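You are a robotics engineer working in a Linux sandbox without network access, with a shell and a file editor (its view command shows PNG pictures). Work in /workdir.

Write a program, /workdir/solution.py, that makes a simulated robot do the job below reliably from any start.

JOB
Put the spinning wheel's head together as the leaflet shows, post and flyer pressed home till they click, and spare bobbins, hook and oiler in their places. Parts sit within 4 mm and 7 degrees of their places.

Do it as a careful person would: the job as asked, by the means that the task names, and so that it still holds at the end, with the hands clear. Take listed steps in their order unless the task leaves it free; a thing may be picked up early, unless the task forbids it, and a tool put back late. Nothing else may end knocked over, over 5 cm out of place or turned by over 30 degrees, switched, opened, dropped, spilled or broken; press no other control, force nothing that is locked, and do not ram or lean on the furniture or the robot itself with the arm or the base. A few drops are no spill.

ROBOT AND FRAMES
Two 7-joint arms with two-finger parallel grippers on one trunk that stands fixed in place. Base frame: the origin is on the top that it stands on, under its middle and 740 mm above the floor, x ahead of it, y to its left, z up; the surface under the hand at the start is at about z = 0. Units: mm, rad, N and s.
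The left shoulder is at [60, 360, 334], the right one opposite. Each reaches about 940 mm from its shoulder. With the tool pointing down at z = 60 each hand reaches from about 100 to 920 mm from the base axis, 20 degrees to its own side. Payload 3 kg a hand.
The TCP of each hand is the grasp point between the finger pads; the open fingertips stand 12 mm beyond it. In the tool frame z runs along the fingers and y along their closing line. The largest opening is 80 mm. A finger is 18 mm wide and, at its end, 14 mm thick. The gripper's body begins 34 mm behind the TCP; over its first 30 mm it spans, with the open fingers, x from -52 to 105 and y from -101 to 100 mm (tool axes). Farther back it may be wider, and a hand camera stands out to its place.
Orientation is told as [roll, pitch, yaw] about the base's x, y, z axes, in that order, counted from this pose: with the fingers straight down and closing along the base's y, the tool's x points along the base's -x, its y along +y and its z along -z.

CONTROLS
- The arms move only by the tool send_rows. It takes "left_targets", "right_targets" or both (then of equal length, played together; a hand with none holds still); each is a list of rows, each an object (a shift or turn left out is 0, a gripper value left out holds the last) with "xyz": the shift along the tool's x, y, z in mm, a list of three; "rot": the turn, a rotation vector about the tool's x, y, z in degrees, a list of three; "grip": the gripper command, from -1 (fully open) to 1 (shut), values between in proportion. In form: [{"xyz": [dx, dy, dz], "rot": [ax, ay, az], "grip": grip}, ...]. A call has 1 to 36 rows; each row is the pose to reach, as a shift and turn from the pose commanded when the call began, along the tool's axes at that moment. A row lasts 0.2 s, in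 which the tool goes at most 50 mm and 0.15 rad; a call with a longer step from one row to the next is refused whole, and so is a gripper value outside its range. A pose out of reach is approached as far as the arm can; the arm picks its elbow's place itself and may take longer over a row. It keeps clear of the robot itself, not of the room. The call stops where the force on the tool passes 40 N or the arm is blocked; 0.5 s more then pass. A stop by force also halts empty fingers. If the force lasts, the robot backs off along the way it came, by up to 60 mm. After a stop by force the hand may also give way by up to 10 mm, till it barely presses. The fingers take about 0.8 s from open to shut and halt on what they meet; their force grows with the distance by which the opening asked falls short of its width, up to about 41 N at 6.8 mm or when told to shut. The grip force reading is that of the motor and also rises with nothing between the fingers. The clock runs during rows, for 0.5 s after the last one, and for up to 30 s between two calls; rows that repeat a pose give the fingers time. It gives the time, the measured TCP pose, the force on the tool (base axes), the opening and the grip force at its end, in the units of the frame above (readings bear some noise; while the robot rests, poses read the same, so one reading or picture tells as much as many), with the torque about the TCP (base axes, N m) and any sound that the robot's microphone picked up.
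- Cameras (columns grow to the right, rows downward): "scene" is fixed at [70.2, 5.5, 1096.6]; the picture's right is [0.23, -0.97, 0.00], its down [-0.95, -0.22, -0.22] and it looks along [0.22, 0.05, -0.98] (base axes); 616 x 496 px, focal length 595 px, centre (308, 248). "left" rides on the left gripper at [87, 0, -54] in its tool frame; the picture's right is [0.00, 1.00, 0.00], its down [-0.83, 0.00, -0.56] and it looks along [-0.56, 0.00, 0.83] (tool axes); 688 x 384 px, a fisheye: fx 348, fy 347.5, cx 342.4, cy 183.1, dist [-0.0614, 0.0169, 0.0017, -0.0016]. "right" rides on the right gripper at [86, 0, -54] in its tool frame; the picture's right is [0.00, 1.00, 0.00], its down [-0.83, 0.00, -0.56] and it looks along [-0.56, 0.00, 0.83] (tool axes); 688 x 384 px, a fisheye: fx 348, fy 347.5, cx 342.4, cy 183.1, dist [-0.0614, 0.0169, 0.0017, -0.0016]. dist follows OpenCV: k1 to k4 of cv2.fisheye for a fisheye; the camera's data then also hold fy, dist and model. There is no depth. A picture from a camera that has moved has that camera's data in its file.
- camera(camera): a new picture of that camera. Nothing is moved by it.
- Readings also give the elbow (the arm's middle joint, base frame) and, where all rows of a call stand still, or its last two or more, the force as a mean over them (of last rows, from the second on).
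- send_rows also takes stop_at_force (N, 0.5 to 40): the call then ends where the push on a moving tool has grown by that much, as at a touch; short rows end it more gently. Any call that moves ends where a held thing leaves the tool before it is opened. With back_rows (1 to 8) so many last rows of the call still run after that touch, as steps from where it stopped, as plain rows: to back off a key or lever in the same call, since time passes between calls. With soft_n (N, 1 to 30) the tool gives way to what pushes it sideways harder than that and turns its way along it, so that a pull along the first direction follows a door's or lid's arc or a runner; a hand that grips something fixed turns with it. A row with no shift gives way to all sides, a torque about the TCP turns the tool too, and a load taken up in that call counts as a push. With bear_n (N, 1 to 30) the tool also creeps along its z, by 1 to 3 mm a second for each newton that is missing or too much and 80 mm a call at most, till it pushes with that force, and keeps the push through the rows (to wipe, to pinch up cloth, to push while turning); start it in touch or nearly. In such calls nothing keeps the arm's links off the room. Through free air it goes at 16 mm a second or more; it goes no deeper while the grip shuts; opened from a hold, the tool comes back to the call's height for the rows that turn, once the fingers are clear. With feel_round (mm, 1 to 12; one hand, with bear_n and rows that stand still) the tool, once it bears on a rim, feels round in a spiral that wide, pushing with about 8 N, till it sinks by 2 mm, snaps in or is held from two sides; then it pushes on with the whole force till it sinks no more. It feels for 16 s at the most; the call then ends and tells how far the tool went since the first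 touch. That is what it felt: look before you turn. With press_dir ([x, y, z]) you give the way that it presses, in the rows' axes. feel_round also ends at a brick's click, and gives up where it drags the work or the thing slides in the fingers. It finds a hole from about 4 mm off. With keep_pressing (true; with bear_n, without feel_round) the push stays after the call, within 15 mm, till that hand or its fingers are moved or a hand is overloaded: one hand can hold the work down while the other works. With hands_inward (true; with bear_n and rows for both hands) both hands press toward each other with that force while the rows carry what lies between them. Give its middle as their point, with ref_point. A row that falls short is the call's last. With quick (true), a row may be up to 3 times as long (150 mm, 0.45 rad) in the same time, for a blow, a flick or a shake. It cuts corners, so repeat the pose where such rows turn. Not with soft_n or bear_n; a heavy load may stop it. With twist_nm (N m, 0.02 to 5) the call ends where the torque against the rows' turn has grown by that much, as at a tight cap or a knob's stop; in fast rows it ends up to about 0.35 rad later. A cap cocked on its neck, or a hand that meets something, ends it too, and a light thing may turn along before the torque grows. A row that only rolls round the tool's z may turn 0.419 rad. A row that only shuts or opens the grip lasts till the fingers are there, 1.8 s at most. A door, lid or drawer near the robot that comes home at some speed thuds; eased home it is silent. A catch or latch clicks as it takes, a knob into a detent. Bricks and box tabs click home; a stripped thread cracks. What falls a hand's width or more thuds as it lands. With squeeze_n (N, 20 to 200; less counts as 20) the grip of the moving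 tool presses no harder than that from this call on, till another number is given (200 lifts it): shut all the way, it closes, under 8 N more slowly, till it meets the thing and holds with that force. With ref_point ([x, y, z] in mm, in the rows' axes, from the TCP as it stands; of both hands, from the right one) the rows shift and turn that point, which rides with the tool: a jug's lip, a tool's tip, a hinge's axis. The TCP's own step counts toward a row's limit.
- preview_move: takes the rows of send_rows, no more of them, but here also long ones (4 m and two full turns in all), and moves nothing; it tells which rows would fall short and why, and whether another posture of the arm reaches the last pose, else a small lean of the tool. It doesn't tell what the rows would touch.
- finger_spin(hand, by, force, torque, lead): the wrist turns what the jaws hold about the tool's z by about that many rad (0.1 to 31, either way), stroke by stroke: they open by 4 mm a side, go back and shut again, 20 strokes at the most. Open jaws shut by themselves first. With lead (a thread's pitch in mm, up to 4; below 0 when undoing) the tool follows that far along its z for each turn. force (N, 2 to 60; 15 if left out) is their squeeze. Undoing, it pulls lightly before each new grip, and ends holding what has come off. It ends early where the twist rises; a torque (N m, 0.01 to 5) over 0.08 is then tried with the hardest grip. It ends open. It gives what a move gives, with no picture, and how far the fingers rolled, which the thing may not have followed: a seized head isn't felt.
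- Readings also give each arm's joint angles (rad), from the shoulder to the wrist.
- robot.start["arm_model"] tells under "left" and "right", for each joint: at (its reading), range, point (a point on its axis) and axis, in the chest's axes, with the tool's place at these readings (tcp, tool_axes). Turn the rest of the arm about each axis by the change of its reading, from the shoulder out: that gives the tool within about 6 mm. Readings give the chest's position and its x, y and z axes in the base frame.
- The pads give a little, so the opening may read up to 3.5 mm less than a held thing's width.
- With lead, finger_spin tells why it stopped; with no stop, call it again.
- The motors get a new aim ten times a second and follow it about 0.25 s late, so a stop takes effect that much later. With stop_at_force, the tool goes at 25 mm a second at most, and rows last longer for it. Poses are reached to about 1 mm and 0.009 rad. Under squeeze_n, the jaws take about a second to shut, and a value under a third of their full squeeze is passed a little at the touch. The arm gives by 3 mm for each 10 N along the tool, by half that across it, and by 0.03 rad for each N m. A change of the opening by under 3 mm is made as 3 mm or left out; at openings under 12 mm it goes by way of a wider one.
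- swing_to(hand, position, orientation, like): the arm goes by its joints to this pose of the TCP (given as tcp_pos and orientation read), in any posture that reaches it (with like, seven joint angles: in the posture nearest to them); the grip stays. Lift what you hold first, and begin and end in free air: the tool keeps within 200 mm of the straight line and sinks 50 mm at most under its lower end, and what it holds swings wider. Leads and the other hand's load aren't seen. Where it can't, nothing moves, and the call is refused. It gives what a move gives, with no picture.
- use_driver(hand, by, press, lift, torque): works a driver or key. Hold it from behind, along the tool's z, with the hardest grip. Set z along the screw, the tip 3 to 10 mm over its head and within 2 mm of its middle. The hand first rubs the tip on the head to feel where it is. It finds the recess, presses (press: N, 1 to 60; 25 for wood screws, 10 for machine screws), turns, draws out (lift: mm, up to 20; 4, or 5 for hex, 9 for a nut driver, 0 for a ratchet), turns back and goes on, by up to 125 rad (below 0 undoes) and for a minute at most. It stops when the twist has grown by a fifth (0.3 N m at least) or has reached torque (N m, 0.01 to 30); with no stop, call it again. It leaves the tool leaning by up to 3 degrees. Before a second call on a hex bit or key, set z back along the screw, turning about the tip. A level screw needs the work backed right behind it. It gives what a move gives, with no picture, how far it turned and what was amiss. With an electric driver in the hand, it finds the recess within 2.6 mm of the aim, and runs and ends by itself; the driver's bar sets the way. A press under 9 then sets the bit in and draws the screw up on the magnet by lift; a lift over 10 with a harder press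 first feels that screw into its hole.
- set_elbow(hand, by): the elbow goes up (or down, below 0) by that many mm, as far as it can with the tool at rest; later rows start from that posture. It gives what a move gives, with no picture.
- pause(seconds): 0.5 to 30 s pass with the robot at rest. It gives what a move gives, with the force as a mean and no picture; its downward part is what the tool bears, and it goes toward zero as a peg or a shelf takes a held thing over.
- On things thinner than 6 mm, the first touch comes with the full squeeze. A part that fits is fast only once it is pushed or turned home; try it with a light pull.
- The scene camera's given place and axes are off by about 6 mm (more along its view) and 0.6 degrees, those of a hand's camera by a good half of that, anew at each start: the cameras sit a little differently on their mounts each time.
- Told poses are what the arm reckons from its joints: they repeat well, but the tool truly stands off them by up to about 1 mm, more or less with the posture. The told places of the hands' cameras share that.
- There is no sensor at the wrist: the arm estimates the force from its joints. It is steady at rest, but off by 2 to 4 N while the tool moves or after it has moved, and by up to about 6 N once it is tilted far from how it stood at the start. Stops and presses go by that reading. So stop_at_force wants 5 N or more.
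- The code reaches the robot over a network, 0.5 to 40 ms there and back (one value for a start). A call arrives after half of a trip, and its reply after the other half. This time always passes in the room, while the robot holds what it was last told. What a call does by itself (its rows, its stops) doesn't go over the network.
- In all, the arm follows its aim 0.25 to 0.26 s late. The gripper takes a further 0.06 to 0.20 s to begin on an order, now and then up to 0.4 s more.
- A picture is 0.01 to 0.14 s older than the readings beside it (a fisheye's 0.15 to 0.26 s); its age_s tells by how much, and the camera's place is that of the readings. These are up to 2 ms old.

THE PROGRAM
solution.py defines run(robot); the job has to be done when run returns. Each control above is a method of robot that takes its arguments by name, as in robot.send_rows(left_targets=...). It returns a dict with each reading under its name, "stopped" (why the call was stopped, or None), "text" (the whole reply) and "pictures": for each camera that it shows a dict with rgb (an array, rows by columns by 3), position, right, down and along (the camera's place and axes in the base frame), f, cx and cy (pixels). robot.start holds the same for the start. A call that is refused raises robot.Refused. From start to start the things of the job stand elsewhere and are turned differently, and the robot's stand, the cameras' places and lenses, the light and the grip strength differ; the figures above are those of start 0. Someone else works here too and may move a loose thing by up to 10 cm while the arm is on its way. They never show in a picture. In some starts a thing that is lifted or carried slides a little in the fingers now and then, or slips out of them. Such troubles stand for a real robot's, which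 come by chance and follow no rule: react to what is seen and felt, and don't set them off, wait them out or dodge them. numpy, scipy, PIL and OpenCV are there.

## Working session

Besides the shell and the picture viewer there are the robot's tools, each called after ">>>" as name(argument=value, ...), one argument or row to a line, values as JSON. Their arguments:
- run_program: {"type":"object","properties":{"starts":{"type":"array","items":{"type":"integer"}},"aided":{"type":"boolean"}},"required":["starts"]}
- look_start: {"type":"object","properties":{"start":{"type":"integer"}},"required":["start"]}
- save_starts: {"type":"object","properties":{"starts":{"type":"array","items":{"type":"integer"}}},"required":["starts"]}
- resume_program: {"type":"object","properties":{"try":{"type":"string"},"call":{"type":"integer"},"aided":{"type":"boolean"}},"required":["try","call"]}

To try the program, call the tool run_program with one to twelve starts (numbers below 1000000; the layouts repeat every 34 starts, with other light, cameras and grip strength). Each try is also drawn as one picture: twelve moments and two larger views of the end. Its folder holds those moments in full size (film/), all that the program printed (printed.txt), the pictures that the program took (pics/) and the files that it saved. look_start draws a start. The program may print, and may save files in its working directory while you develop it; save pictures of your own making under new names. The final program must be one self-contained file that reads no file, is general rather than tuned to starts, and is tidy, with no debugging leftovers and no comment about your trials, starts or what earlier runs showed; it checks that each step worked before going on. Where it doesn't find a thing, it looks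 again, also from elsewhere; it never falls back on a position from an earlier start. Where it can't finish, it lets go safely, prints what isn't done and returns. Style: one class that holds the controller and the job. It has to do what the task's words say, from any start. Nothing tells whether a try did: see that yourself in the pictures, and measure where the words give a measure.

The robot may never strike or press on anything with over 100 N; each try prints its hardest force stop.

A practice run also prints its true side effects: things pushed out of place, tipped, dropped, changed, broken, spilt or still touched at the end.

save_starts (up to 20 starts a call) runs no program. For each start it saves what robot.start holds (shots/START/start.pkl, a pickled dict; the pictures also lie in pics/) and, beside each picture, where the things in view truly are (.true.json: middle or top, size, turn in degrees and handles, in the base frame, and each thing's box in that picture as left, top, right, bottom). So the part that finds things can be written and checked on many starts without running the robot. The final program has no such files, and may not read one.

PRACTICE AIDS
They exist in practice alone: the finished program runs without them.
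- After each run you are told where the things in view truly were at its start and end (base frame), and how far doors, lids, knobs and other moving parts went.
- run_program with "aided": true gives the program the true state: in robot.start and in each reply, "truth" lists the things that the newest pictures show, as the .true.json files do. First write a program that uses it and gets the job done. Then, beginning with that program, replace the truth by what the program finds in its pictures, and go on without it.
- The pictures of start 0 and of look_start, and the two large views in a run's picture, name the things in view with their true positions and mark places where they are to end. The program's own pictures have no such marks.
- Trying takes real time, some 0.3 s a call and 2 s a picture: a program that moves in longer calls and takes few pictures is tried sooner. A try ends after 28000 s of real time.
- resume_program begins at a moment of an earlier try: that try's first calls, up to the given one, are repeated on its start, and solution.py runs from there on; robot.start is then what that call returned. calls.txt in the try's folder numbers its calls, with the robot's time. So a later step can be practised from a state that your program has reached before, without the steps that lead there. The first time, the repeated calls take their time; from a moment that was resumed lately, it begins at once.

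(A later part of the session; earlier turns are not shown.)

```bash
cd /workdir/my; cat src/3_vision.py src/4_arm.py
```

```text
# ---------------------------------------------------------------- pictures

Outline = namedtuple('Outline', 'points outward along run weight')

# A tint is the logarithm of green over red and of blue over green, less that of the table.
# Each stuff has a range from matt to shiny, and a tolerance.
TABLE_TINT = -0.46, -0.87
TINTS = {'table': ((-0.04, -0.25), (0.03, 0.1), 0.03), 'beech': ((0.11, 0.2), (0.2, 0.4), 0.035),
         'mahogany': ((-0.35, 0.05), (-0.08, 0.6), 0.06), 'red': ((-1.3, 0.65), (-0.55, 0.45), 0.13),
         'green': ((1.05, -0.2), (0.7, 0.1), 0.13), 'blue': ((0.45, 0.75), (0.7, 1.05), 0.08),
         'yellow': ((0.12, -0.4), (0.21, -0.05), 0.045), 'brass': ((0.02, -0.3), (0.2, 0.0), 0.05),
         'steel': ((0.22, 0.45), (0.42, 0.8), 0.06), 'black': ((0.15, 0.35), (0.3, 0.7), 0.06),
         'paper': ((0.35, 0.68), (0.42, 0.83), 0.06)}


def sought(names, model, pose, sigma, axes, hand=None):
    """A model to be matched, and how many mm and degrees it may be off along some axes; if held, in the tool's frame."""
    return SimpleNamespace(names=names, model=model, pose=pose, hand=hand, axes=axes, sigma=np.r_[sigma[:3], np.radians(sigma[3:])])


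def read_picture(picture):
    """A picture with its lens and its told pose."""
    left, _, right = np.linalg.svd(np.array([picture['right'], picture['down'], picture['along']], float).T)
    told = shift(*picture['position'])
    told[:3, :3] = left @ right
    return SimpleNamespace(
        rgb=picture['rgb'], image=cv2.GaussianBlur(picture['rgb'].astype(np.float32), (0, 0), 0.7), told=told,
        focal=np.array([picture['f'], picture.get('fy', picture['f'])]),
        centre=np.array([picture['cx'], picture['cy']], float),
        lens=np.array(picture['dist']) if picture.get('model') == 'fisheye' else None)


def tints(rgb):
    return np.diff(np.log(cv2.GaussianBlur(rgb.astype(np.float32), (0, 0), 1.0) + 8), axis=2)


def table_tint(rgb):
    """The tint of the table, which is the most common one near its usual value."""
    values, tint = tints(rgb)[::4, ::4].reshape(-1, 2), np.array(TABLE_TINT)
    for width in (0.07, 0.05, 0.04, 0.03, 0.03, 0.03):
        weights = np.exp(-0.5 * np.sum(((values - tint) / (width, 3 * width)) ** 2, 1)) + 1e-9
        tint = np.average(values, 0, weights)
    return tint.astype(np.float32)


def likeness(tint, stuff):
    """From 0 to 1, how much tints look like a stuff."""
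    matt, shiny, tolerance = TINTS[stuff]
    scale = np.float32([tolerance, 3 * tolerance])
    off, way = (tint - np.float32(matt)) / scale, np.float32(np.subtract(shiny, matt)) / scale
    off = off - np.clip(off @ way / (way @ way), 0, 1)[..., None] * way
    return np.exp(-0.5 * np.sum(off * off, -1))


def bend(lens, theta):
    t2 = theta * theta
    return theta * (1 + t2 * (lens[0] + t2 * (lens[1] + t2 * (lens[2] + t2 * lens[3]))))


def project(view, seen):
    """Pixels of points that are given in the camera's axes."""
    r = np.hypot(seen[..., 0], seen[..., 1]) + 1e-9
    if view.lens is None:
        scale = 1 / np.maximum(seen[..., 2], 1e-3)
    else:
        scale = bend(view.lens, np.minimum(np.arctan2(r, seen[..., 2]), 1.4)) / r
    return seen[..., :2] * scale[..., None] * view.focal + view.centre


def in_picture(view, pixels, border=3):
    rows, columns = view.image.shape[:2]
    inside = (pixels > border).all(-1) & (pixels[..., 0] < columns - 1 - border) & (pixels[..., 1] < rows - 1 - border)
    if view.lens is not None:
        inside &= np.linalg.norm(pixels - view.centre, axis=-1) < 345 - border
    return inside


def sample(image, pixels):
    """Values of an image at any array of pixel positions."""
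    flat = pixels.reshape(-1, 2).astype(np.float32)
    padded = np.zeros(((len(flat) // 1024 + 1) * 1024, 2), np.float32)
    padded[:len(flat)] = flat
    values = cv2.remap(image, padded.reshape(-1, 1024, 2), None, cv2.INTER_LINEAR, borderMode=cv2.BORDER_REPLICATE)
    return values.reshape(len(padded), -1)[:len(flat)].reshape(pixels.shape[:-1] + image.shape[2:])


def perimeter(half, is_round, corner, step):
    """Runs of points and outward normals round a circle or a rectangle."""
    def arc(centre, radius, start, sweep):
        count = max(int(radius * sweep / step), 4)
        a = start + (np.arange(count) + 0.5) * sweep / count
        normals = np.c_[np.cos(a), np.sin(a), np.zeros(count)]
        return centre + radius * normals, normals

    if is_round:
        return [arc(np.zeros(3), half[0], 0, 2 * np.pi)]
    runs = []
    for quarter, (normal, side) in enumerate(((X, Y), (Y, -X), (-X, -Y), (-Y, X))):
        reach, length = np.abs(normal[:2]) @ half[:2], np.abs(side[:2]) @ half[:2] - max(corner, 1)
        s = np.linspace(-length, length, max(int(2 * length / step), 3))[:, None]
        runs.append((normal * reach + s * side, np.tile(normal, (len(s), 1))))
        if corner:
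            runs.append(arc(normal * (reach - corner) + side * length, corner, quarter * np.pi / 2, np.pi / 2))
    return runs


def outline(model, eye, step):
    """Points along the edges that a model shows to an eye, both in the model's frame."""
    runs = []

    def edge(at, e, points, first, second, fillet, is_hole=False):
        along = np.cross(first, second)
        sight = e - points
        facing = (np.sum(first * sight, 1) > 0).astype(int) + (np.sum(second * sight, 1) > 0)
        outward = unit(np.cross(along, sight))
        outward *= np.where(np.sum(outward * (first + second), 1) < 0, -1, 1)[:, None]
        bulge = np.where((facing == 2)[:, None], unit(first + second), outward)
        weight = np.where(facing == 0, 0, np.where((facing == 1) | is_hole, 1, 0.4))
        if is_hole:
            weight = weight * (e[2] > 0)
        keep(at, points + fillet * (bulge - first - second), outward, along, weight)

    def keep(at, points, outward, along, weight):
        runs.append((carry(at, points), outward @ at[:3, :3].T, along @ at[:3, :3].T,
                     np.full(len(points), len(runs)), weight))

    for s in model.solids:
        e = spot(inverse(s.pose), eye)
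        for end in (-1, 1):
            half = np.array([s.top, s.top]) if s.round and end > 0 else s.half
            for points, normals in perimeter(half, s.round, s.corner, step):
                edge(s.pose, e, points + end * s.half[2] * Z, np.tile(end * Z, (len(points), 1)), normals, s.fillet)
        length = max(s.half[2] - s.fillet - 0.5, 0.5)
        z = np.linspace(-length, length, max(int(2 * length / step), 3))[:, None]
        ones = np.ones_like(z)
        if s.round:
            slope, middle = (s.top - s.half[0]) / (2 * s.half[2]), (s.top + s.half[0]) / 2
            ratio = (middle + slope * e[2]) / max(np.hypot(e[0], e[1]), 1e-6)
            for a in np.arctan2(e[1], e[0]) + np.array([-1, 1]) * np.arccos(ratio) if abs(ratio) < 1 else ():
                radial = np.array([np.cos(a), np.sin(a), 0])
                keep(s.pose, (middle + slope * z) * radial + z * Z, ones * unit(radial - slope * Z),
                     ones * unit(Z + slope * radial), ones[:, 0])
        elif not s.corner:
            for a, b in ((1, 1), (1, -1), (-1, 1), (-1, -1)):
                edge(s.pose, e, s.half * (a, b, 0) + z * Z, ones * a * X, ones * b * Y, s.fillet)
    for rim in model.rims:
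        e = spot(inverse(rim.pose), eye)
        for points, normals in perimeter(rim.half, rim.round, 0, step):
            edge(rim.pose, e, points, np.tile(Z, (len(points), 1)), -normals, 0, True)
    whole = Outline(*(np.concatenate(column) for column in zip(*runs)))
    return Outline(*(column[whole.weight > 0] for column in whole))


def drawn(view, seen, outward, along):
    """Pixels and unit normals of an outline that is given in the camera's axes."""
    pixels = project(view, seen)
    tangent = project(view, seen + 0.1 * along) - pixels
    normals = unit(np.stack([tangent[..., 1], -tangent[..., 0]], -1))
    side = np.sum(normals * (project(view, seen + 0.1 * outward) - pixels), -1)
    return pixels, normals * np.where(side < 0, -1, 1)[..., None]


def edge_profiles(view, pixels, normals, run, reach):
    """Contrast across each outline point, every half pixel; a change of hue counts more than one of light."""
    offsets = np.arange(-reach - 1.5, reach + 1.6, 0.5)
    colours = sample(view.image, pixels[:, None] + offsets[:, None] * normals[:, None])
    total, count = colours.copy(), np.ones((len(run), 1, 1), np.float32)
    for k in (1, 2, 3):
        linked = ((run[k:] == run[:-k]) & (np.linalg.norm(pixels[k:] - pixels[:-k], axis=1) < 3 * k))[:, None, None]
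        total[k:] += linked * colours[:-k]
        total[:-k] += linked * colours[k:]
        count[k:] += linked
        count[:-k] += linked
    colours = total / count
    change, mean = (colours[:, 4:] - colours[:, :-4]), colours.mean(1, keepdims=True)
    light = np.sum(change * unit(mean), -1)
    hue = np.maximum(np.sum(change ** 2, -1) - light ** 2, 0)
    return offsets[2:-2], np.sqrt(light ** 2 + 5 * hue) / (np.linalg.norm(mean, axis=-1) + 40)


def nearest_edges(view, pixels, normals, run, reach):
    """How far along its normal each outline point is from an edge in the picture, and how clear that edge is."""
    offsets, contrast = edge_profiles(view, pixels, normals, run, reach)
    before, here, after = contrast[:, :-2], contrast[:, 1:-1], contrast[:, 2:]
    offsets = offsets[1:-1]
    clear = np.where((here >= before) & (here > after), here ** 2 / (here ** 2 + 0.07 ** 2), 0)
    best = np.argmax(clear * np.exp(-0.7 * (offsets / reach) ** 2), 1)
    rows = np.arange(len(best))
    a, b, c = before[rows, best], here[rows, best], after[rows, best]
    return offsets[best] + 0.25 * (a - c) / np.minimum(a - 2 * b + c, -1e-6) * (clear[rows, best] > 0), clear[rows, best]


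def silhouettes(view, eye, placed):
    """The pixels that some solids cover, each list of them at its pose."""
    mask = np.zeros(view.image.shape[:2], np.uint8)
    for T, solids in placed:
        for s in solids:
            ring = np.vstack([points for points, _ in perimeter(s.half, s.round, 0, s.half[:2].max() / 4)])
            seen = carry(inverse(eye) @ T @ s.pose, np.vstack([ring + z * s.half[2] * Z for z in np.linspace(-1, 1, 5)]))
            seen = seen[seen[:, 2] > 0.2 * np.linalg.norm(seen, axis=1)]
            if len(seen):
                cv2.fillConvexPoly(mask, cv2.convexHull(project(view, seen).round().astype(np.int32)), 1)
    return cv2.dilate(mask, np.ones((3, 3))) > 0


def template(model, T, cell):
    """Points just within a resting model and just beside it, by stuff and height; those beside it weigh against."""
    solids = pack([(T, model.solids)])
    reach = np.abs(solids.axes) @ solids.half[..., None]
    low, high = (solids.centre - reach[..., 0]).min(0), (solids.centre + reach[..., 0]).max(0)
    flat = np.stack(np.meshgrid(*(np.arange(low[i] - 4 * cell, high[i] + 4 * cell, cell / 2) for i in (0, 1))), -1).reshape(-1, 2)
    heights = np.arange(high[2] - 3, 0, -max(high[2] / 7, 8)) if high[2] > 8 else [high[2] / 2]
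    stuffs = np.array([s.stuff for s in model.solids])
    layers, covered = [], np.zeros(len(flat), bool)
    for z in heights:
        gaps = distances(solids, np.c_[flat, np.full(len(flat), z)])
        for stuff in np.unique(stuffs):
            gap = gaps[:, stuffs == stuff].min(1)
            within, beside = (gap < 0.5) & ~covered, (gap > 0.7 * cell) & (gap < 3 * cell) & ~covered
            if within.any() and beside.any():
                share = np.sqrt(within.sum())
                weights = share * (within / within.sum() - beside / beside.sum())
                layers.append((stuff, z, flat[within | beside], weights[within | beside]))
        covered |= gaps.min(1) < -3
    total = sum(weights[weights > 0].sum() for *_, weights in layers)
    return [(stuff, z, points, weights / total) for stuff, z, points, weights in layers]


def chart(area, cell):
    """The x and y of a grid over an area."""
    return np.dstack(np.meshgrid(*(np.arange(*span, cell, dtype=np.float32) for span in area), indexing='ij'))


def around(points, margin):
    """The area about some points."""
    return tuple(zip(points.min(0)[:2] - margin - 20, points.max(0)[:2] + margin + 20))
# ---------------------------------------------------------------- the arms

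HANDS = 'left', 'right'
POINTING_DOWN = np.diag([-1.0, 1.0, -1.0])
CAMERA_MOUNT = frame((86.6, 0, -53.9), (-0.5624, 0, 0.8269), Y)

# Link lengths (along, offset, twist in quarter turns) and how each arm counts its joints.
LINKS = (0, 0, 0), (0, 0, -1), (0, 316, 1), (82.5, 0, 1), (-82.5, 384, -1), (0, 0, 1), (88, 207, 1)
JOINT_SIGN = {'left': np.array([-1, 1, -1, -1, -1, -1, -1.0]), 'right': np.array([1, 1, 1, -1, 1, -1, 1.0])}
JOINT_ZERO = np.array([0, 0, 0, 0, 0, np.pi, np.pi])

# Balls (link, x, y, z, radius) that cover an arm from the shoulder to the wrist.
ARM_BALLS = np.array([
    (0, 0, -65, 0, 60), (0, 0, -25, -60, 60), (0, 0, 0, -120, 60), (0, 0, 0, -170, 60),
    (1, 0, 0, 25, 58), (1, 0, 0, 70, 58), (1, 0, -65, 30, 58), (1, 0, -120, 0, 58), (1, 0, -170, 0, 58),
    (2, 0, 0, -110, 60), (2, 20, 10, -60, 56), (2, 82, 55, 0, 56), (2, 82, 20, 0, 56),
    (3, 0, 0, 20, 56), (3, 0, 0, 55, 56), (3, -45, 35, 25, 56), (3, -82, 70, 0, 58), (3, -82, 110, 0, 58),
    (4, 0, 0, -225, 58), (4, 0, 45, -180, 48), (4, 0, 80, -135, 34), (4, 0, 85, -95, 36), (4, 0, 85, -55, 40),
    (4, 0, 75, 0, 54), (4, 0, 45, 0, 54),
    (5, 0, 0, 0, 52), (5, 45, 10, 0, 52), (5, 88, 35, 0, 48), (5, 88, -10, 0, 48),
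    (6, 0, 0, -160, 47), (6, 0, 0, -135, 47),
    (6, 40, 40, -128, 24), (6, 40, -40, -128, 24), (6, -40, 40, -128, 24), (6, -40, -40, -128, 24)], float)
ARM_LINK = ARM_BALLS[:, 0].astype(int)

HAND_BODY = [box((-21, 21), (-103, 103), (-110, -34), 'robot'), box((-54, -21), (-15, 15), (-82, -43), 'black')]
HAND_BALLS = np.array(
    [(x, y, -40, 6) for x in (-15, 15) for y in np.linspace(-97, 97, 19)]
    + [(x, y, z, 7) for x in (-15, 15) for y in (-96, 96) for z in (-54, -70)]
    + [(0, y, z, r) for y in np.linspace(-80, 80, 9) for z, r in ((-55, 22), (-88, 27))]
    + [(x, y, z, 5) for x in (-49, -34) for y in (-10, 10) for z in (-48, -62, -77)] + [(-40, 0, -60, 16)]
    + [(x, y, z, 4.5) for x, z in ((75.5, -62.5), (84, -57), (92.5, -52), (98, -59.5), (103, -67.5)) for y in (-10, 0, 10)]
    + [(89, 0, -69, 16), (68, 0, -79, 9), (50, 0, -86, 9), (32, 0, -92, 12)], float)

HAND_HULL = np.array([(0, y, -70, 42) for y in (-68, -23, 23, 68)] + [(0, y, -8, 24) for y in (-40, 0, 40)]
                     + [(94, 0, -65, 24), (-36, 0, -62, 26)], float)

# The table, the wall behind it, the camera's mast and the arms' feet.
ROOM = ([box((-70, 800), (-3000, 3000), (-100, 0), 'table'), box((745, 900), (-3000, 3000), (-100, 2000), 'wall'),
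         rod(0, 75, 50, 'robot'), box((-110, 78), (-30, 30), (70, 105), 'robot'),
         rod(0, 900, 20, 'robot', at=shift(z=95) @ turn(Y, -12))]
        + [rod(0, 300, 60, 'robot', at=shift(60, y)) for y in (-360, 360)]
        + [rod(0, 130, 76, 'robot', at=shift(60, y)) for y in (-360, 360)]
        + [box((-98, 60), (y - 97, y + 97), (0, 110), 'robot') for y in (-360, 360)])
TRUNK = pack([(np.eye(4), ROOM[2:])])


def finger_balls(width):
    section = (3.2, 9, 3), (7, 9, 3), (11, 9, 3), (3.2, 2, 3), (11, 2, 3), (3.2, -4, 3), (11, -4, 3), \
        (14, -11, 4.5), (18, -18, 5), (20, -27, 6.5)
    return np.array([(x * (max(r + 5, 9.2) - r), side * (width / 2 + y), z, r)
                     for side in (-1, 1) for x in (-1, 0, 1) for y, z, r in section])


def finger_solids(width):
    solids = []
    for side in (np.eye(4), turn(Z, 180)):
        at = side @ shift(y=width / 2)
        solids += [box((-9, 9), (0, 9), (-6, 12), 'black', at=at), box((-9, 9), (9, 14), (-6, 12), 'robot', at=at),
                   box((-11, 11), (-6, 6), (-12, 10), 'robot', at=at @ shift(0, 15, -11) @ turn(X, 32)),
                   box((-11, 11), (12, 27), (-36, -17), 'robot', at=at)]
    return solids


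def link_poses(arm, joints):
    """The poses (n, 7, 4, 4) of an arm's links; the last is the tool's."""
    q = np.atleast_2d(joints) * arm.sign + JOINT_ZERO
    cos, sin = np.cos(q)[..., None], np.sin(q)[..., None]
    x, y, z, p = (np.tile(v, (len(q), 1)) for v in (X, Y, Z, arm.shoulder))
    poses = np.zeros((len(q), 7, 4, 4))
    poses[..., 3, 3] = 1
    for i, (along, offset, quarter) in enumerate(LINKS):
        if quarter:
            y, z = quarter * z, -quarter * y
        p = p + along * x + offset * z
        x, y = cos[:, i] * x + sin[:, i] * y, cos[:, i] * y - sin[:, i] * x
        poses[:, i, :3] = np.stack([x, y, z, p], -1)
    return poses


def postures(arm, tools, count=72):
    """All joint sets (n, k, 7) that reach the tool poses, and each one's room to its limits."""
    def dot(a, b):
        return np.sum(a * b, -1)

    last = np.linspace(arm.low[6], arm.high[6], count + 2)[1:-1] * arm.sign[6] + JOINT_ZERO[6]
    tx, ty, tz, tp = (tools[:, None, :3, i] for i in range(4))
    x6 = np.cos(last)[:, None] * tx - np.sin(last)[:, None] * ty
    wrist = tp - 207 * tz - 88 * x6 - arm.shoulder
    a, b = 384 * 316 - 82.5 ** 2, 82.5 * 700
    sets = []
    with np.errstate(invalid='ignore'):
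        q4 = -np.arctan2(b, a) - np.arccos((dot(wrist, wrist) - 316 ** 2 - 384 ** 2 - 2 * 82.5 ** 2) / (2 * np.hypot(a, b)))
        c4, s4 = np.cos(q4)[..., None], np.sin(q4)[..., None]
        across, along = 316 * s4 + 82.5 * c4 - 82.5, 316 * c4 - 82.5 * s4 + 384
        wx, wy = dot(wrist, x6), dot(wrist, -tz)
        for wrist_side in (1, -1):
            q6 = np.arctan2(wx, wy) + wrist_side * np.arccos(along[..., 0] / np.hypot(wx, wy))
            c6, s6 = np.cos(q6)[..., None], np.sin(q6)[..., None]
            y4, x5 = s6 * x6 - c6 * tz, c6 * x6 + s6 * tz
            x4 = (wrist - along * y4) / across
            q5 = np.arctan2(-dot(x5, np.cross(x4, y4)), dot(x5, x4))
            x3, z3 = c4 * x4 - s4 * y4, s4 * x4 + c4 * y4
            for lean in (1, -1):
                q2, q1 = lean * np.arccos(z3[..., 2]), np.arctan2(lean * z3[..., 1], lean * z3[..., 0])
                ahead = x3[..., 0] * np.cos(q1) + x3[..., 1] * np.sin(q1)
                q3 = np.arctan2(x3[..., 1] * np.cos(q1) - x3[..., 0] * np.sin(q1), ahead * np.cos(q2) - x3[..., 2] * np.sin(q2))
                sets.append(np.stack([q1, q2, q3, q4, q5, q6, np.broadcast_to(last, q1.shape)], -1))
    middle = (arm.low + arm.high) / 2
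    joints = ((np.concatenate(sets, 1) - JOINT_ZERO) * arm.sign - middle + np.pi) % (2 * np.pi) - np.pi + middle
    room = np.minimum(joints - arm.low, arm.high - joints).min(-1)
    return joints, np.nan_to_num(room, nan=-1.0)


def apart(a, b):
    """How far two postures are from each other."""
    return np.linalg.norm((a - b) * (1.0, 1.0, 0.8, 0.8, 0.4, 0.4, 0.25), axis=-1)


def strain(arm, joints):
    """How awkward postures are: near a limit, stretched out, or with the elbow far round."""
    room = np.minimum(joints - arm.low, arm.high - joints)
    return (np.sum(np.maximum(0.45 - room, 0) ** 2, -1) * 12 + 6 * np.maximum(1.2 - joints[..., 3], 0) ** 2
            + 0.15 * joints[..., 2] ** 2 + 0.12 * joints[..., 4] ** 2 + 0.1 * joints[..., 0] ** 2)


def follow(arm, joints, tools):
    """The joint sets by which an arm runs through tool poses with least motion, or None."""
    q, path = np.array(joints, float), []
    for goal in tools:
        for _ in range(8):
            links = link_poses(arm, q)[0]
            error = np.r_[goal[:3, 3] - links[6, :3, 3],
                          300 * Rotation.from_matrix(goal[:3, :3] @ links[6, :3, :3].T).as_rotvec()]
            if np.abs(error).max() < 0.3:
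                break
            axes = links[:, :3, 2] * arm.sign[:, None]
            J = np.c_[np.cross(axes, links[6, :3, 3] - links[:, :3, 3]), 300 * axes].T
            q = q + np.clip(J.T @ np.linalg.solve(J @ J.T + 25 * np.eye(6), error), -0.3, 0.3)
        else:
            return None
        path.append(q)


def relax(arm, joints):
    """The least awkward posture near the given one that holds the tool in the same pose."""
    tool = link_poses(arm, joints)[:, 6]
    q, room = (a[0] for a in postures(arm, tool, 500))
    near = (room > 0.02) & (np.abs(q - joints).max(1) < 0.3)
    return q[near][np.argmin(strain(arm, q[near]))] if near.any() else joints


def arm_balls(links):
    """Centres (n, m, 3) of an arm's balls, from its link poses."""
    at = links[:, ARM_LINK]
    return np.einsum('nmij,mj->nmi', at[..., :3, :3], ARM_BALLS[:, 1:4]) + at[..., :3, 3]


def ball_gaps(centres, radii, others, other_radii):
    """Least gap between two sets of balls, for each of n postures."""
    spans = np.linalg.norm(centres[:, :, None] - others[:, None], axis=-1)
    return (spans - radii[:, None] - other_radii).min((1, 2))


def shortened(chain, advance):
    """A chain of postures without its first one and without those that can be skipped."""
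    way = []
    while len(chain) > 1:
        chain = chain[next(k for k in range(len(chain) - 1, 0, -1) if k == 1 or advance(chain[0], chain[k]) is chain[k]):]
        way.append(chain[0])
    return way


def subdivide(poses, step=15.0, degrees=5.0):
    """Poses in short steps along straight lines through the given ones, the first left out."""
    fine = []
    for A, B in zip(poses, poses[1:]):
        change = untwist(inverse(A) @ B)
        count = int(max(np.linalg.norm(change[:3]) / step, np.degrees(np.linalg.norm(change[3:])) / degrees)) + 1
        fine += [A @ twist(change * (i + 1) / count) for i in range(count)]
    return fine
```

```bash
cd /workdir/my; cat src/5_job.py
```

```text
# ---------------------------------------------------------------- the job

MOUNT_SIGMA = np.array([3, 3, 3, 0.006, 0.006, 0.006])
TOOL_SIGMA = np.array([0.4, 0.4, 0.4, 0.0008, 0.0008, 0.0008])
TABLE = (0, 730), (-1000, 1200)
SWEEP = (('left', 700, 180), ('left', 350, 180), ('left', 100, 0), ('left', 520, 0),
         ('right', -420, 180), ('right', -60, 180), ('right', -250, 0))
SEEN, SURE = 0.3, 0.3
PROBES = [[(0, 0)], [(0, 0)], 1.3 * ANY_ROLL[::4, :2, 0], 2.6 * ANY_ROLL[::2, :2, 0]]
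RESTING = np.array([0.0, -0.5, -1.2, 2.05, -0.5, 1.4, -0.8])
TIGHTEST_ELBOW = 3.0

Station = namedtuple('Station', 'arm path joints cost index')


class Setback(Exception):
    """A step could not be planned, or did not work."""


class Job:
    def __init__(self, robot):
        self.robot = robot
        self.random = np.random.default_rng(0)
        self.mount = {camera: np.eye(4) for camera in HANDS + ('scene',)}
        self.table_tint = {}
        self.at = {}
        self.on = {}
        self.clicked = False
        self.lost_at = np.array([350.0, 0, 0])
        self.keep_out = []
        self.top = TABLE
        self.first_base = None
        self.arms = {}
        for hand in HANDS:
            model = robot.start['arm_model'][hand]
            low, high = np.array(model['range']).T
            high[3] = min(high[3], TIGHTEST_ELBOW)
            self.arms[hand] = SimpleNamespace(
                hand=hand, sign=JOINT_SIGN[hand], low=low, high=high, aim=None, load=None, hold=None, grip=None, way_out=[],
                shoulder=np.add(model['point'][0], robot.start['chest position']))
        self.note(robot.start)

    # ------------------------------------------------------------ the controls

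    def note(self, reply):
        """Take over the readings of a reply."""
        self.reply = reply
        self.clicked |= any(sound in str(reply.get('heard')) for sound in ('snap', 'click'))
        for hand, arm in self.arms.items():
            arm.tool = shift(*reply[hand + '_tcp_pos'])
            arm.tool[:3, :3] = Rotation.from_euler('xyz', reply[hand + '_orientation']).as_matrix() @ POINTING_DOWN
            arm.joints = np.array(reply[hand + '_joint angles'])
            arm.width = reply[hand + '_gripper_width']
            arm.force = np.array(reply.get(hand + '_mean force', reply[hand + '_wrist_force']))
            if arm.aim is None:
                arm.aim = arm.tool
        for arm in self.arms.values():
            if arm.load and arm.width < max(arm.hold.width - 6, 0.4 * arm.hold.width):
                name, arm.load, self.lost_at = arm.load, None, spot(arm.tool)
                raise Setback(f'the {name} slipped out of the fingers')

    def other(self, arm):
        return self.arms[HANDS[arm.hand == 'left']]

    def send(self, arm, poses, step=30.0, **options):
        """Run the tool along straight lines through the poses; tell why it stopped early, if it did."""
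        poses = subdivide([arm.aim] + list(poses), step, 7.0)
        for i in range(0, len(poses), 35):
            changes = [untwist(inverse(arm.aim) @ T) for T in poses[i:i + 35]]
            rows = [{'xyz': c[:3].tolist(), 'rot': np.degrees(c[3:]).tolist()} for c in changes + changes[-1:]]
            self.note(self.robot.send_rows(**{arm.hand + '_targets': rows}, **options))
            arm.aim = poses[i:i + 35][-1]
            if self.reply['stopped'] or np.linalg.norm(spot(arm.aim) - spot(arm.tool)) > 8:
                arm.aim = arm.tool
                return self.reply['stopped'] or 'fell short'
        return None

    def jaws(self, arm, width, **options):
        self.note(self.robot.send_rows(**{arm.hand + '_targets': [{'grip': 1 - width / 40}] * 2}, **options))

    def swing(self, arm, joints, halvings=2):
        """Go to a posture by the joints; a refused swing is tried in halves."""
        tool = link_poses(arm, joints)[0, 6]
        try:
            self.note(self.robot.swing_to(
                hand=arm.hand, position=spot(tool).tolist(), like=joints.tolist(),
                orientation=Rotation.from_matrix(tool[:3, :3] @ POINTING_DOWN).as_euler('xyz').tolist()))
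        except self.robot.Refused:
            if not halvings:
                raise
            self.swing(arm, (arm.joints + joints) / 2, halvings - 1)
            self.swing(arm, joints, halvings - 1)
        arm.aim = arm.tool
        if self.reply['stopped'] or np.linalg.norm(spot(tool) - spot(arm.tool)) > 8:
            raise Setback(f'the {arm.hand} arm was stopped on its way')

    # ------------------------------------------------------------ keeping clear

    def obstacles(self, without=()):
        things = [(T, MODELS[name].solids) for name, T in self.at.items() if name not in without]
        return pack([(np.eye(4), ROOM + self.keep_out)] + things)

    def tool_balls(self, width, load=None, grip=None):
        """Balls in the tool's frame that cover the hand and what it holds."""
        balls = [HAND_BALLS, finger_balls(width)]
        if load:
            held = fill(MODELS[load].solids, 9)
            balls.append(np.c_[carry(grip, held[:, :3]), held[:, 3]])
        return np.vstack(balls)

    def hull(self, links, extra=np.zeros((0, 4))):
        """Coarse balls of a whole arm with its hand: centres for each posture, and radii."""
        hand = np.vstack([HAND_HULL, extra])
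        return np.concatenate([arm_balls(links), carry(links[:, 6], hand[:, :3])], 1), np.r_[ARM_BALLS[:, 4], hand[:, 3]]

    def arm_gaps(self, arm, links, solids, partner=None, extra=np.zeros((0, 4))):
        """Least gap of an arm's links to the things, to itself and to the other arm in the postures `partner`."""
        centres, radii = self.hull(links, extra)
        link = np.r_[ARM_LINK, np.full(len(radii) - len(ARM_LINK), 7)]
        moving, upper, lower = (link > 1) & (link < 7), link < 3, link > 4
        gaps = np.minimum(clearance(solids, centres[:, moving], radii[moving]),
                          ball_gaps(centres[:, upper], radii[upper], centres[:, lower], radii[lower]))
        hand = np.vstack([HAND_BALLS[::2], finger_balls(30)[::7]])
        gaps = np.minimum(gaps, clearance(TRUNK, carry(links[:, 6], hand[:, :3]), hand[:, 3], 62) - 22)
        gaps = np.minimum(gaps, clearance(TRUNK, centres[:, moving & lower], radii[moving & lower], 52) - 12)
        forearm = (link == 4) & (np.r_[ARM_BALLS[:, 3], np.zeros(len(radii) - len(ARM_LINK))] < -100)
        gaps = np.minimum(gaps, 15 + ball_gaps(centres[:, forearm], radii[forearm], centres[:, link == 7], radii[link == 7]))
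        if partner is not None:
            for others in self.hull(link_poses(self.other(arm), partner))[0]:
                gaps = np.minimum(gaps, ball_gaps(centres, radii, others[None], radii[:len(others)]) - 20)
        return gaps

    def screen(self, arm, paths, costs, balls, solids, margin):
        """The costs of tool paths (n, k, 4, 4): endless where the hand would touch something or cannot reach."""
        costs = np.array(costs, float)
        for k in reversed(range(paths.shape[1])):
            live = np.flatnonzero(np.isfinite(costs))
            gap = clearance(solids, carry(paths[live, k], balls[:, :3]), balls[:, 3], margin + 10)
            costs[live] += np.where(gap > margin, 3 / paths.shape[1] * (1 - (gap - margin) / 10) ** 2, np.inf)
        for k in {0, paths.shape[1] - 1}:
            live = np.flatnonzero(np.isfinite(costs))
            q, room = postures(arm, paths[live, k], 36)
            costs[live] += 0.15 * np.where(room > 0.04, strain(arm, q), np.inf).min(1)
        return costs

    def stations(self, arm, paths, costs, balls, solids, margin=2.0, partner=RESTING):
        """The clear and reachable ones among tool paths, each with a posture to begin in, the best first."""
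        costs = self.screen(arm, paths, costs, balls, solids, margin)
        live, middle, rated = np.flatnonzero(np.isfinite(costs)), (2 * paths.shape[1]) // 3, []
        q, room = postures(arm, paths[live, middle])
        awkward = np.where(room > 0.06, strain(arm, q), np.inf)
        for _ in range(4 if len(paths) > 100 else 8):
            rows = np.flatnonzero(np.isfinite(awkward).any(1))
            if not len(rows):
                break
            index = np.argmin(awkward[rows], 1)
            trial = q[rows, index]
            gap = self.arm_gaps(arm, link_poses(arm, trial), solids, partner)
            rating = (costs[live[rows]] + awkward[rows, index] + 2 * (1 - gap / 40) ** 2
                      + 0.2 * apart(trial, arm.joints))
            rated += [(rating[i], live[rows[i]], trial[i]) for i in np.flatnonzero(gap > 7)]
            awkward[rows] = np.where(np.abs(q[rows] - trial[:, None]).max(-1) < 0.3, np.inf, awkward[rows])
        done = set()
        for cost, i, joints in sorted(rated, key=lambda r: r[0])[:30]:
            joints = None if i in done else self.lead_in(arm, paths[i], middle, joints, solids, partner)
            if joints is not None:
                done.add(i)
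                yield Station(arm, paths[i], joints, cost, i)

    def lead_in(self, arm, path, middle, joints, solids, partner):
        """The posture at a path's first pose from which the arm runs clear along it, by way of the given posture."""
        for q in (relax(arm, joints), joints):
            ways = [follow(arm, q, [part[0]] + subdivide(part, 25)) for part in (path[middle:], path[middle::-1])]
            if all(way is not None for way in ways):
                way = np.vstack(ways)
                if np.minimum(way - arm.low, arm.high - way).min() > 0.04:
                    if self.arm_gaps(arm, link_poses(arm, way), solids, partner).min() > 5:
                        return way[-1]
        return None

    def passage(self, arm, ends, partner, care):
        """A function that tells how far the way between two postures is clear; it asks for less room near a route's ends."""
        solids, balls = self.obstacles(), self.tool_balls(arm.width, arm.load, arm.grip)
        extra = balls[len(HAND_BALLS) + len(finger_balls(0)):][::6] + (0, 0, 0, 8)

        def measure(joints):
            links = link_poses(arm, joints)
            centres = carry(links[:, 6], balls[:, :3])
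            return np.c_[clearance(solids, centres, balls[:, 3]), self.arm_gaps(arm, links, solids, partner, extra),
                         (centres[..., 2] - balls[:, 3]).min(1)], spot(links[:, 6])

        end_gaps, end_tips = measure(ends)

        def advance(a, b):
            marks = carry(link_poses(arm, np.linspace(a, b, 7))[:, 6], [(0, 0, -250), (110, 100, 0), (-110, -100, 0)])
            line = np.linspace(a, b, int(np.linalg.norm(np.diff(marks, axis=0), axis=-1).sum(0).max() / 16) + 3)
            for i in range(1, len(line), 12):
                gaps, tips = measure(line[i:i + 12])
                away = np.linalg.norm(tips[:, None] - end_tips, axis=-1)[..., None]
                needed = (end_gaps - (2, 2, 10) + care * away * (0.15, 0.05, 0.25)).min(1)
                clear = (gaps > np.minimum(needed, (12, 6, 20) + care * np.array((16, 12, 110)))).all(1)
                if not clear.all():
                    return line[i + np.argmin(clear) - 1]
            return b

        return advance

    def route(self, arm, goal, partner):
        """Postures that lead clear of everything to the goal, or None; a tree of them is grown from either end."""
        ends = np.array([arm.joints, goal])
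        trees = [[[end]] for end in ends]
        for trial in range(400):
            if trial % 100 == 0:
                advance = self.passage(arm, ends, partner, 1 - trial / 350)
                if advance(arm.joints, goal) is goal:
                    return [goal]
            side = trial % 2 if trial < 40 else int(self.random.random() * sum(map(len, trees)) < len(trees[0]))
            if trial < 8 or self.random.random() < 0.6:
                chain = trees[side][0 if trial < 8 else self.random.integers(len(trees[side]))]
                tool, stray = link_poses(arm, chain[-1])[0, 6], min(trial // 2 / 6, 1) * self.random.normal(0, (50, 50, 50, 0.2, 0.2, 0.3))
                way = follow(arm, chain[-1], subdivide([tool, shift(z=150 if trial < 8 else 60) @ tool @ twist(stray)], 80, 20))
                target = chain[-1] if way is None else way[-1] + self.random.normal(0, 0.04 * (trial > 8), 7)
            else:
                target = self.random.dirichlet((1, 1, 0.4)) @ [*ends, RESTING] + self.random.normal(0, 0.2 + trial / 500, 7)
                target[1] -= 0.3
                chain = min(trees[side], key=lambda chain: apart(chain[-1], target) + 0.2 * len(chain))
            target = np.clip(target, arm.low + 0.06, arm.high - 0.06)
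            node = advance(chain[-1], target)
            if apart(node, chain[-1]) > 0.06:
                chain = chain + [node if node is target else 0.8 * node + 0.2 * chain[-1]]
                trees[side].append(chain)
                for other in sorted(trees[1 - side], key=lambda other: apart(other[-1], node) - self.random.random())[:2]:
                    if advance(chain[-1], other[-1]) is other[-1]:
                        return shortened((chain + other[::-1])[::1 - 2 * side], advance)
        return None

    def travel(self, arm, way):
        """Swing through postures, in pieces that each keep the tool near a straight line."""
        for goal in way:
            start = arm.joints
            for count in range(1, 9):
                tips = spot(link_poses(arm, np.linspace(start, goal, 4 * count + 1))[:, 6])
                pieces = np.array([tips[4 * i:4 * i + 5] for i in range(count)])
                chords = np.linspace(pieces[:, 0], pieces[:, 4], 5, axis=1)
                sinks = pieces[:, [0, 4], 2].min(1) - pieces[..., 2].min(1)
                if np.linalg.norm(pieces - chords, axis=-1).max() < 110 and sinks.max() < 30:
                    break
            for joints in np.linspace(start, goal, count + 1)[1:]:
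                self.swing(arm, joints)

    def park(self, arm):
        if np.abs(arm.joints - RESTING).max() > 0.25:
            way = self.route(arm, RESTING, self.other(arm).joints)
            if way is None:
                raise Setback(f'the {arm.hand} arm has no clear way back')
            self.travel(arm, way)

    def go(self, station, beside=False):
        """Bring an arm to the start of a station; the other arm makes room unless it works beside it."""
        arm, other = station.arm, self.other(station.arm)
        if not beside:
            way = np.vstack([np.linspace(arm.joints, station.joints, 8), follow(arm, station.joints, station.path)])
            if ball_gaps(*self.hull(link_poses(arm, way)), *self.hull(link_poses(other, other.joints))).min() < 90:
                self.park(other)
        way = self.route(arm, station.joints, other.joints)
        try:
            self.travel(arm, way or [])
        except self.robot.Refused:
            return False
        return way is not None

    def reach(self, stations, beside=False, width=None):
        """Go to the first of the stations that there is a way to, with the jaws at a width."""
        for station in islice(stations, 4):
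            if width is not None and abs(station.arm.width - width) > 3:
                self.jaws(station.arm, width)
            if self.go(station, beside):
                return station
        raise Setback('there is no clear way there')
```

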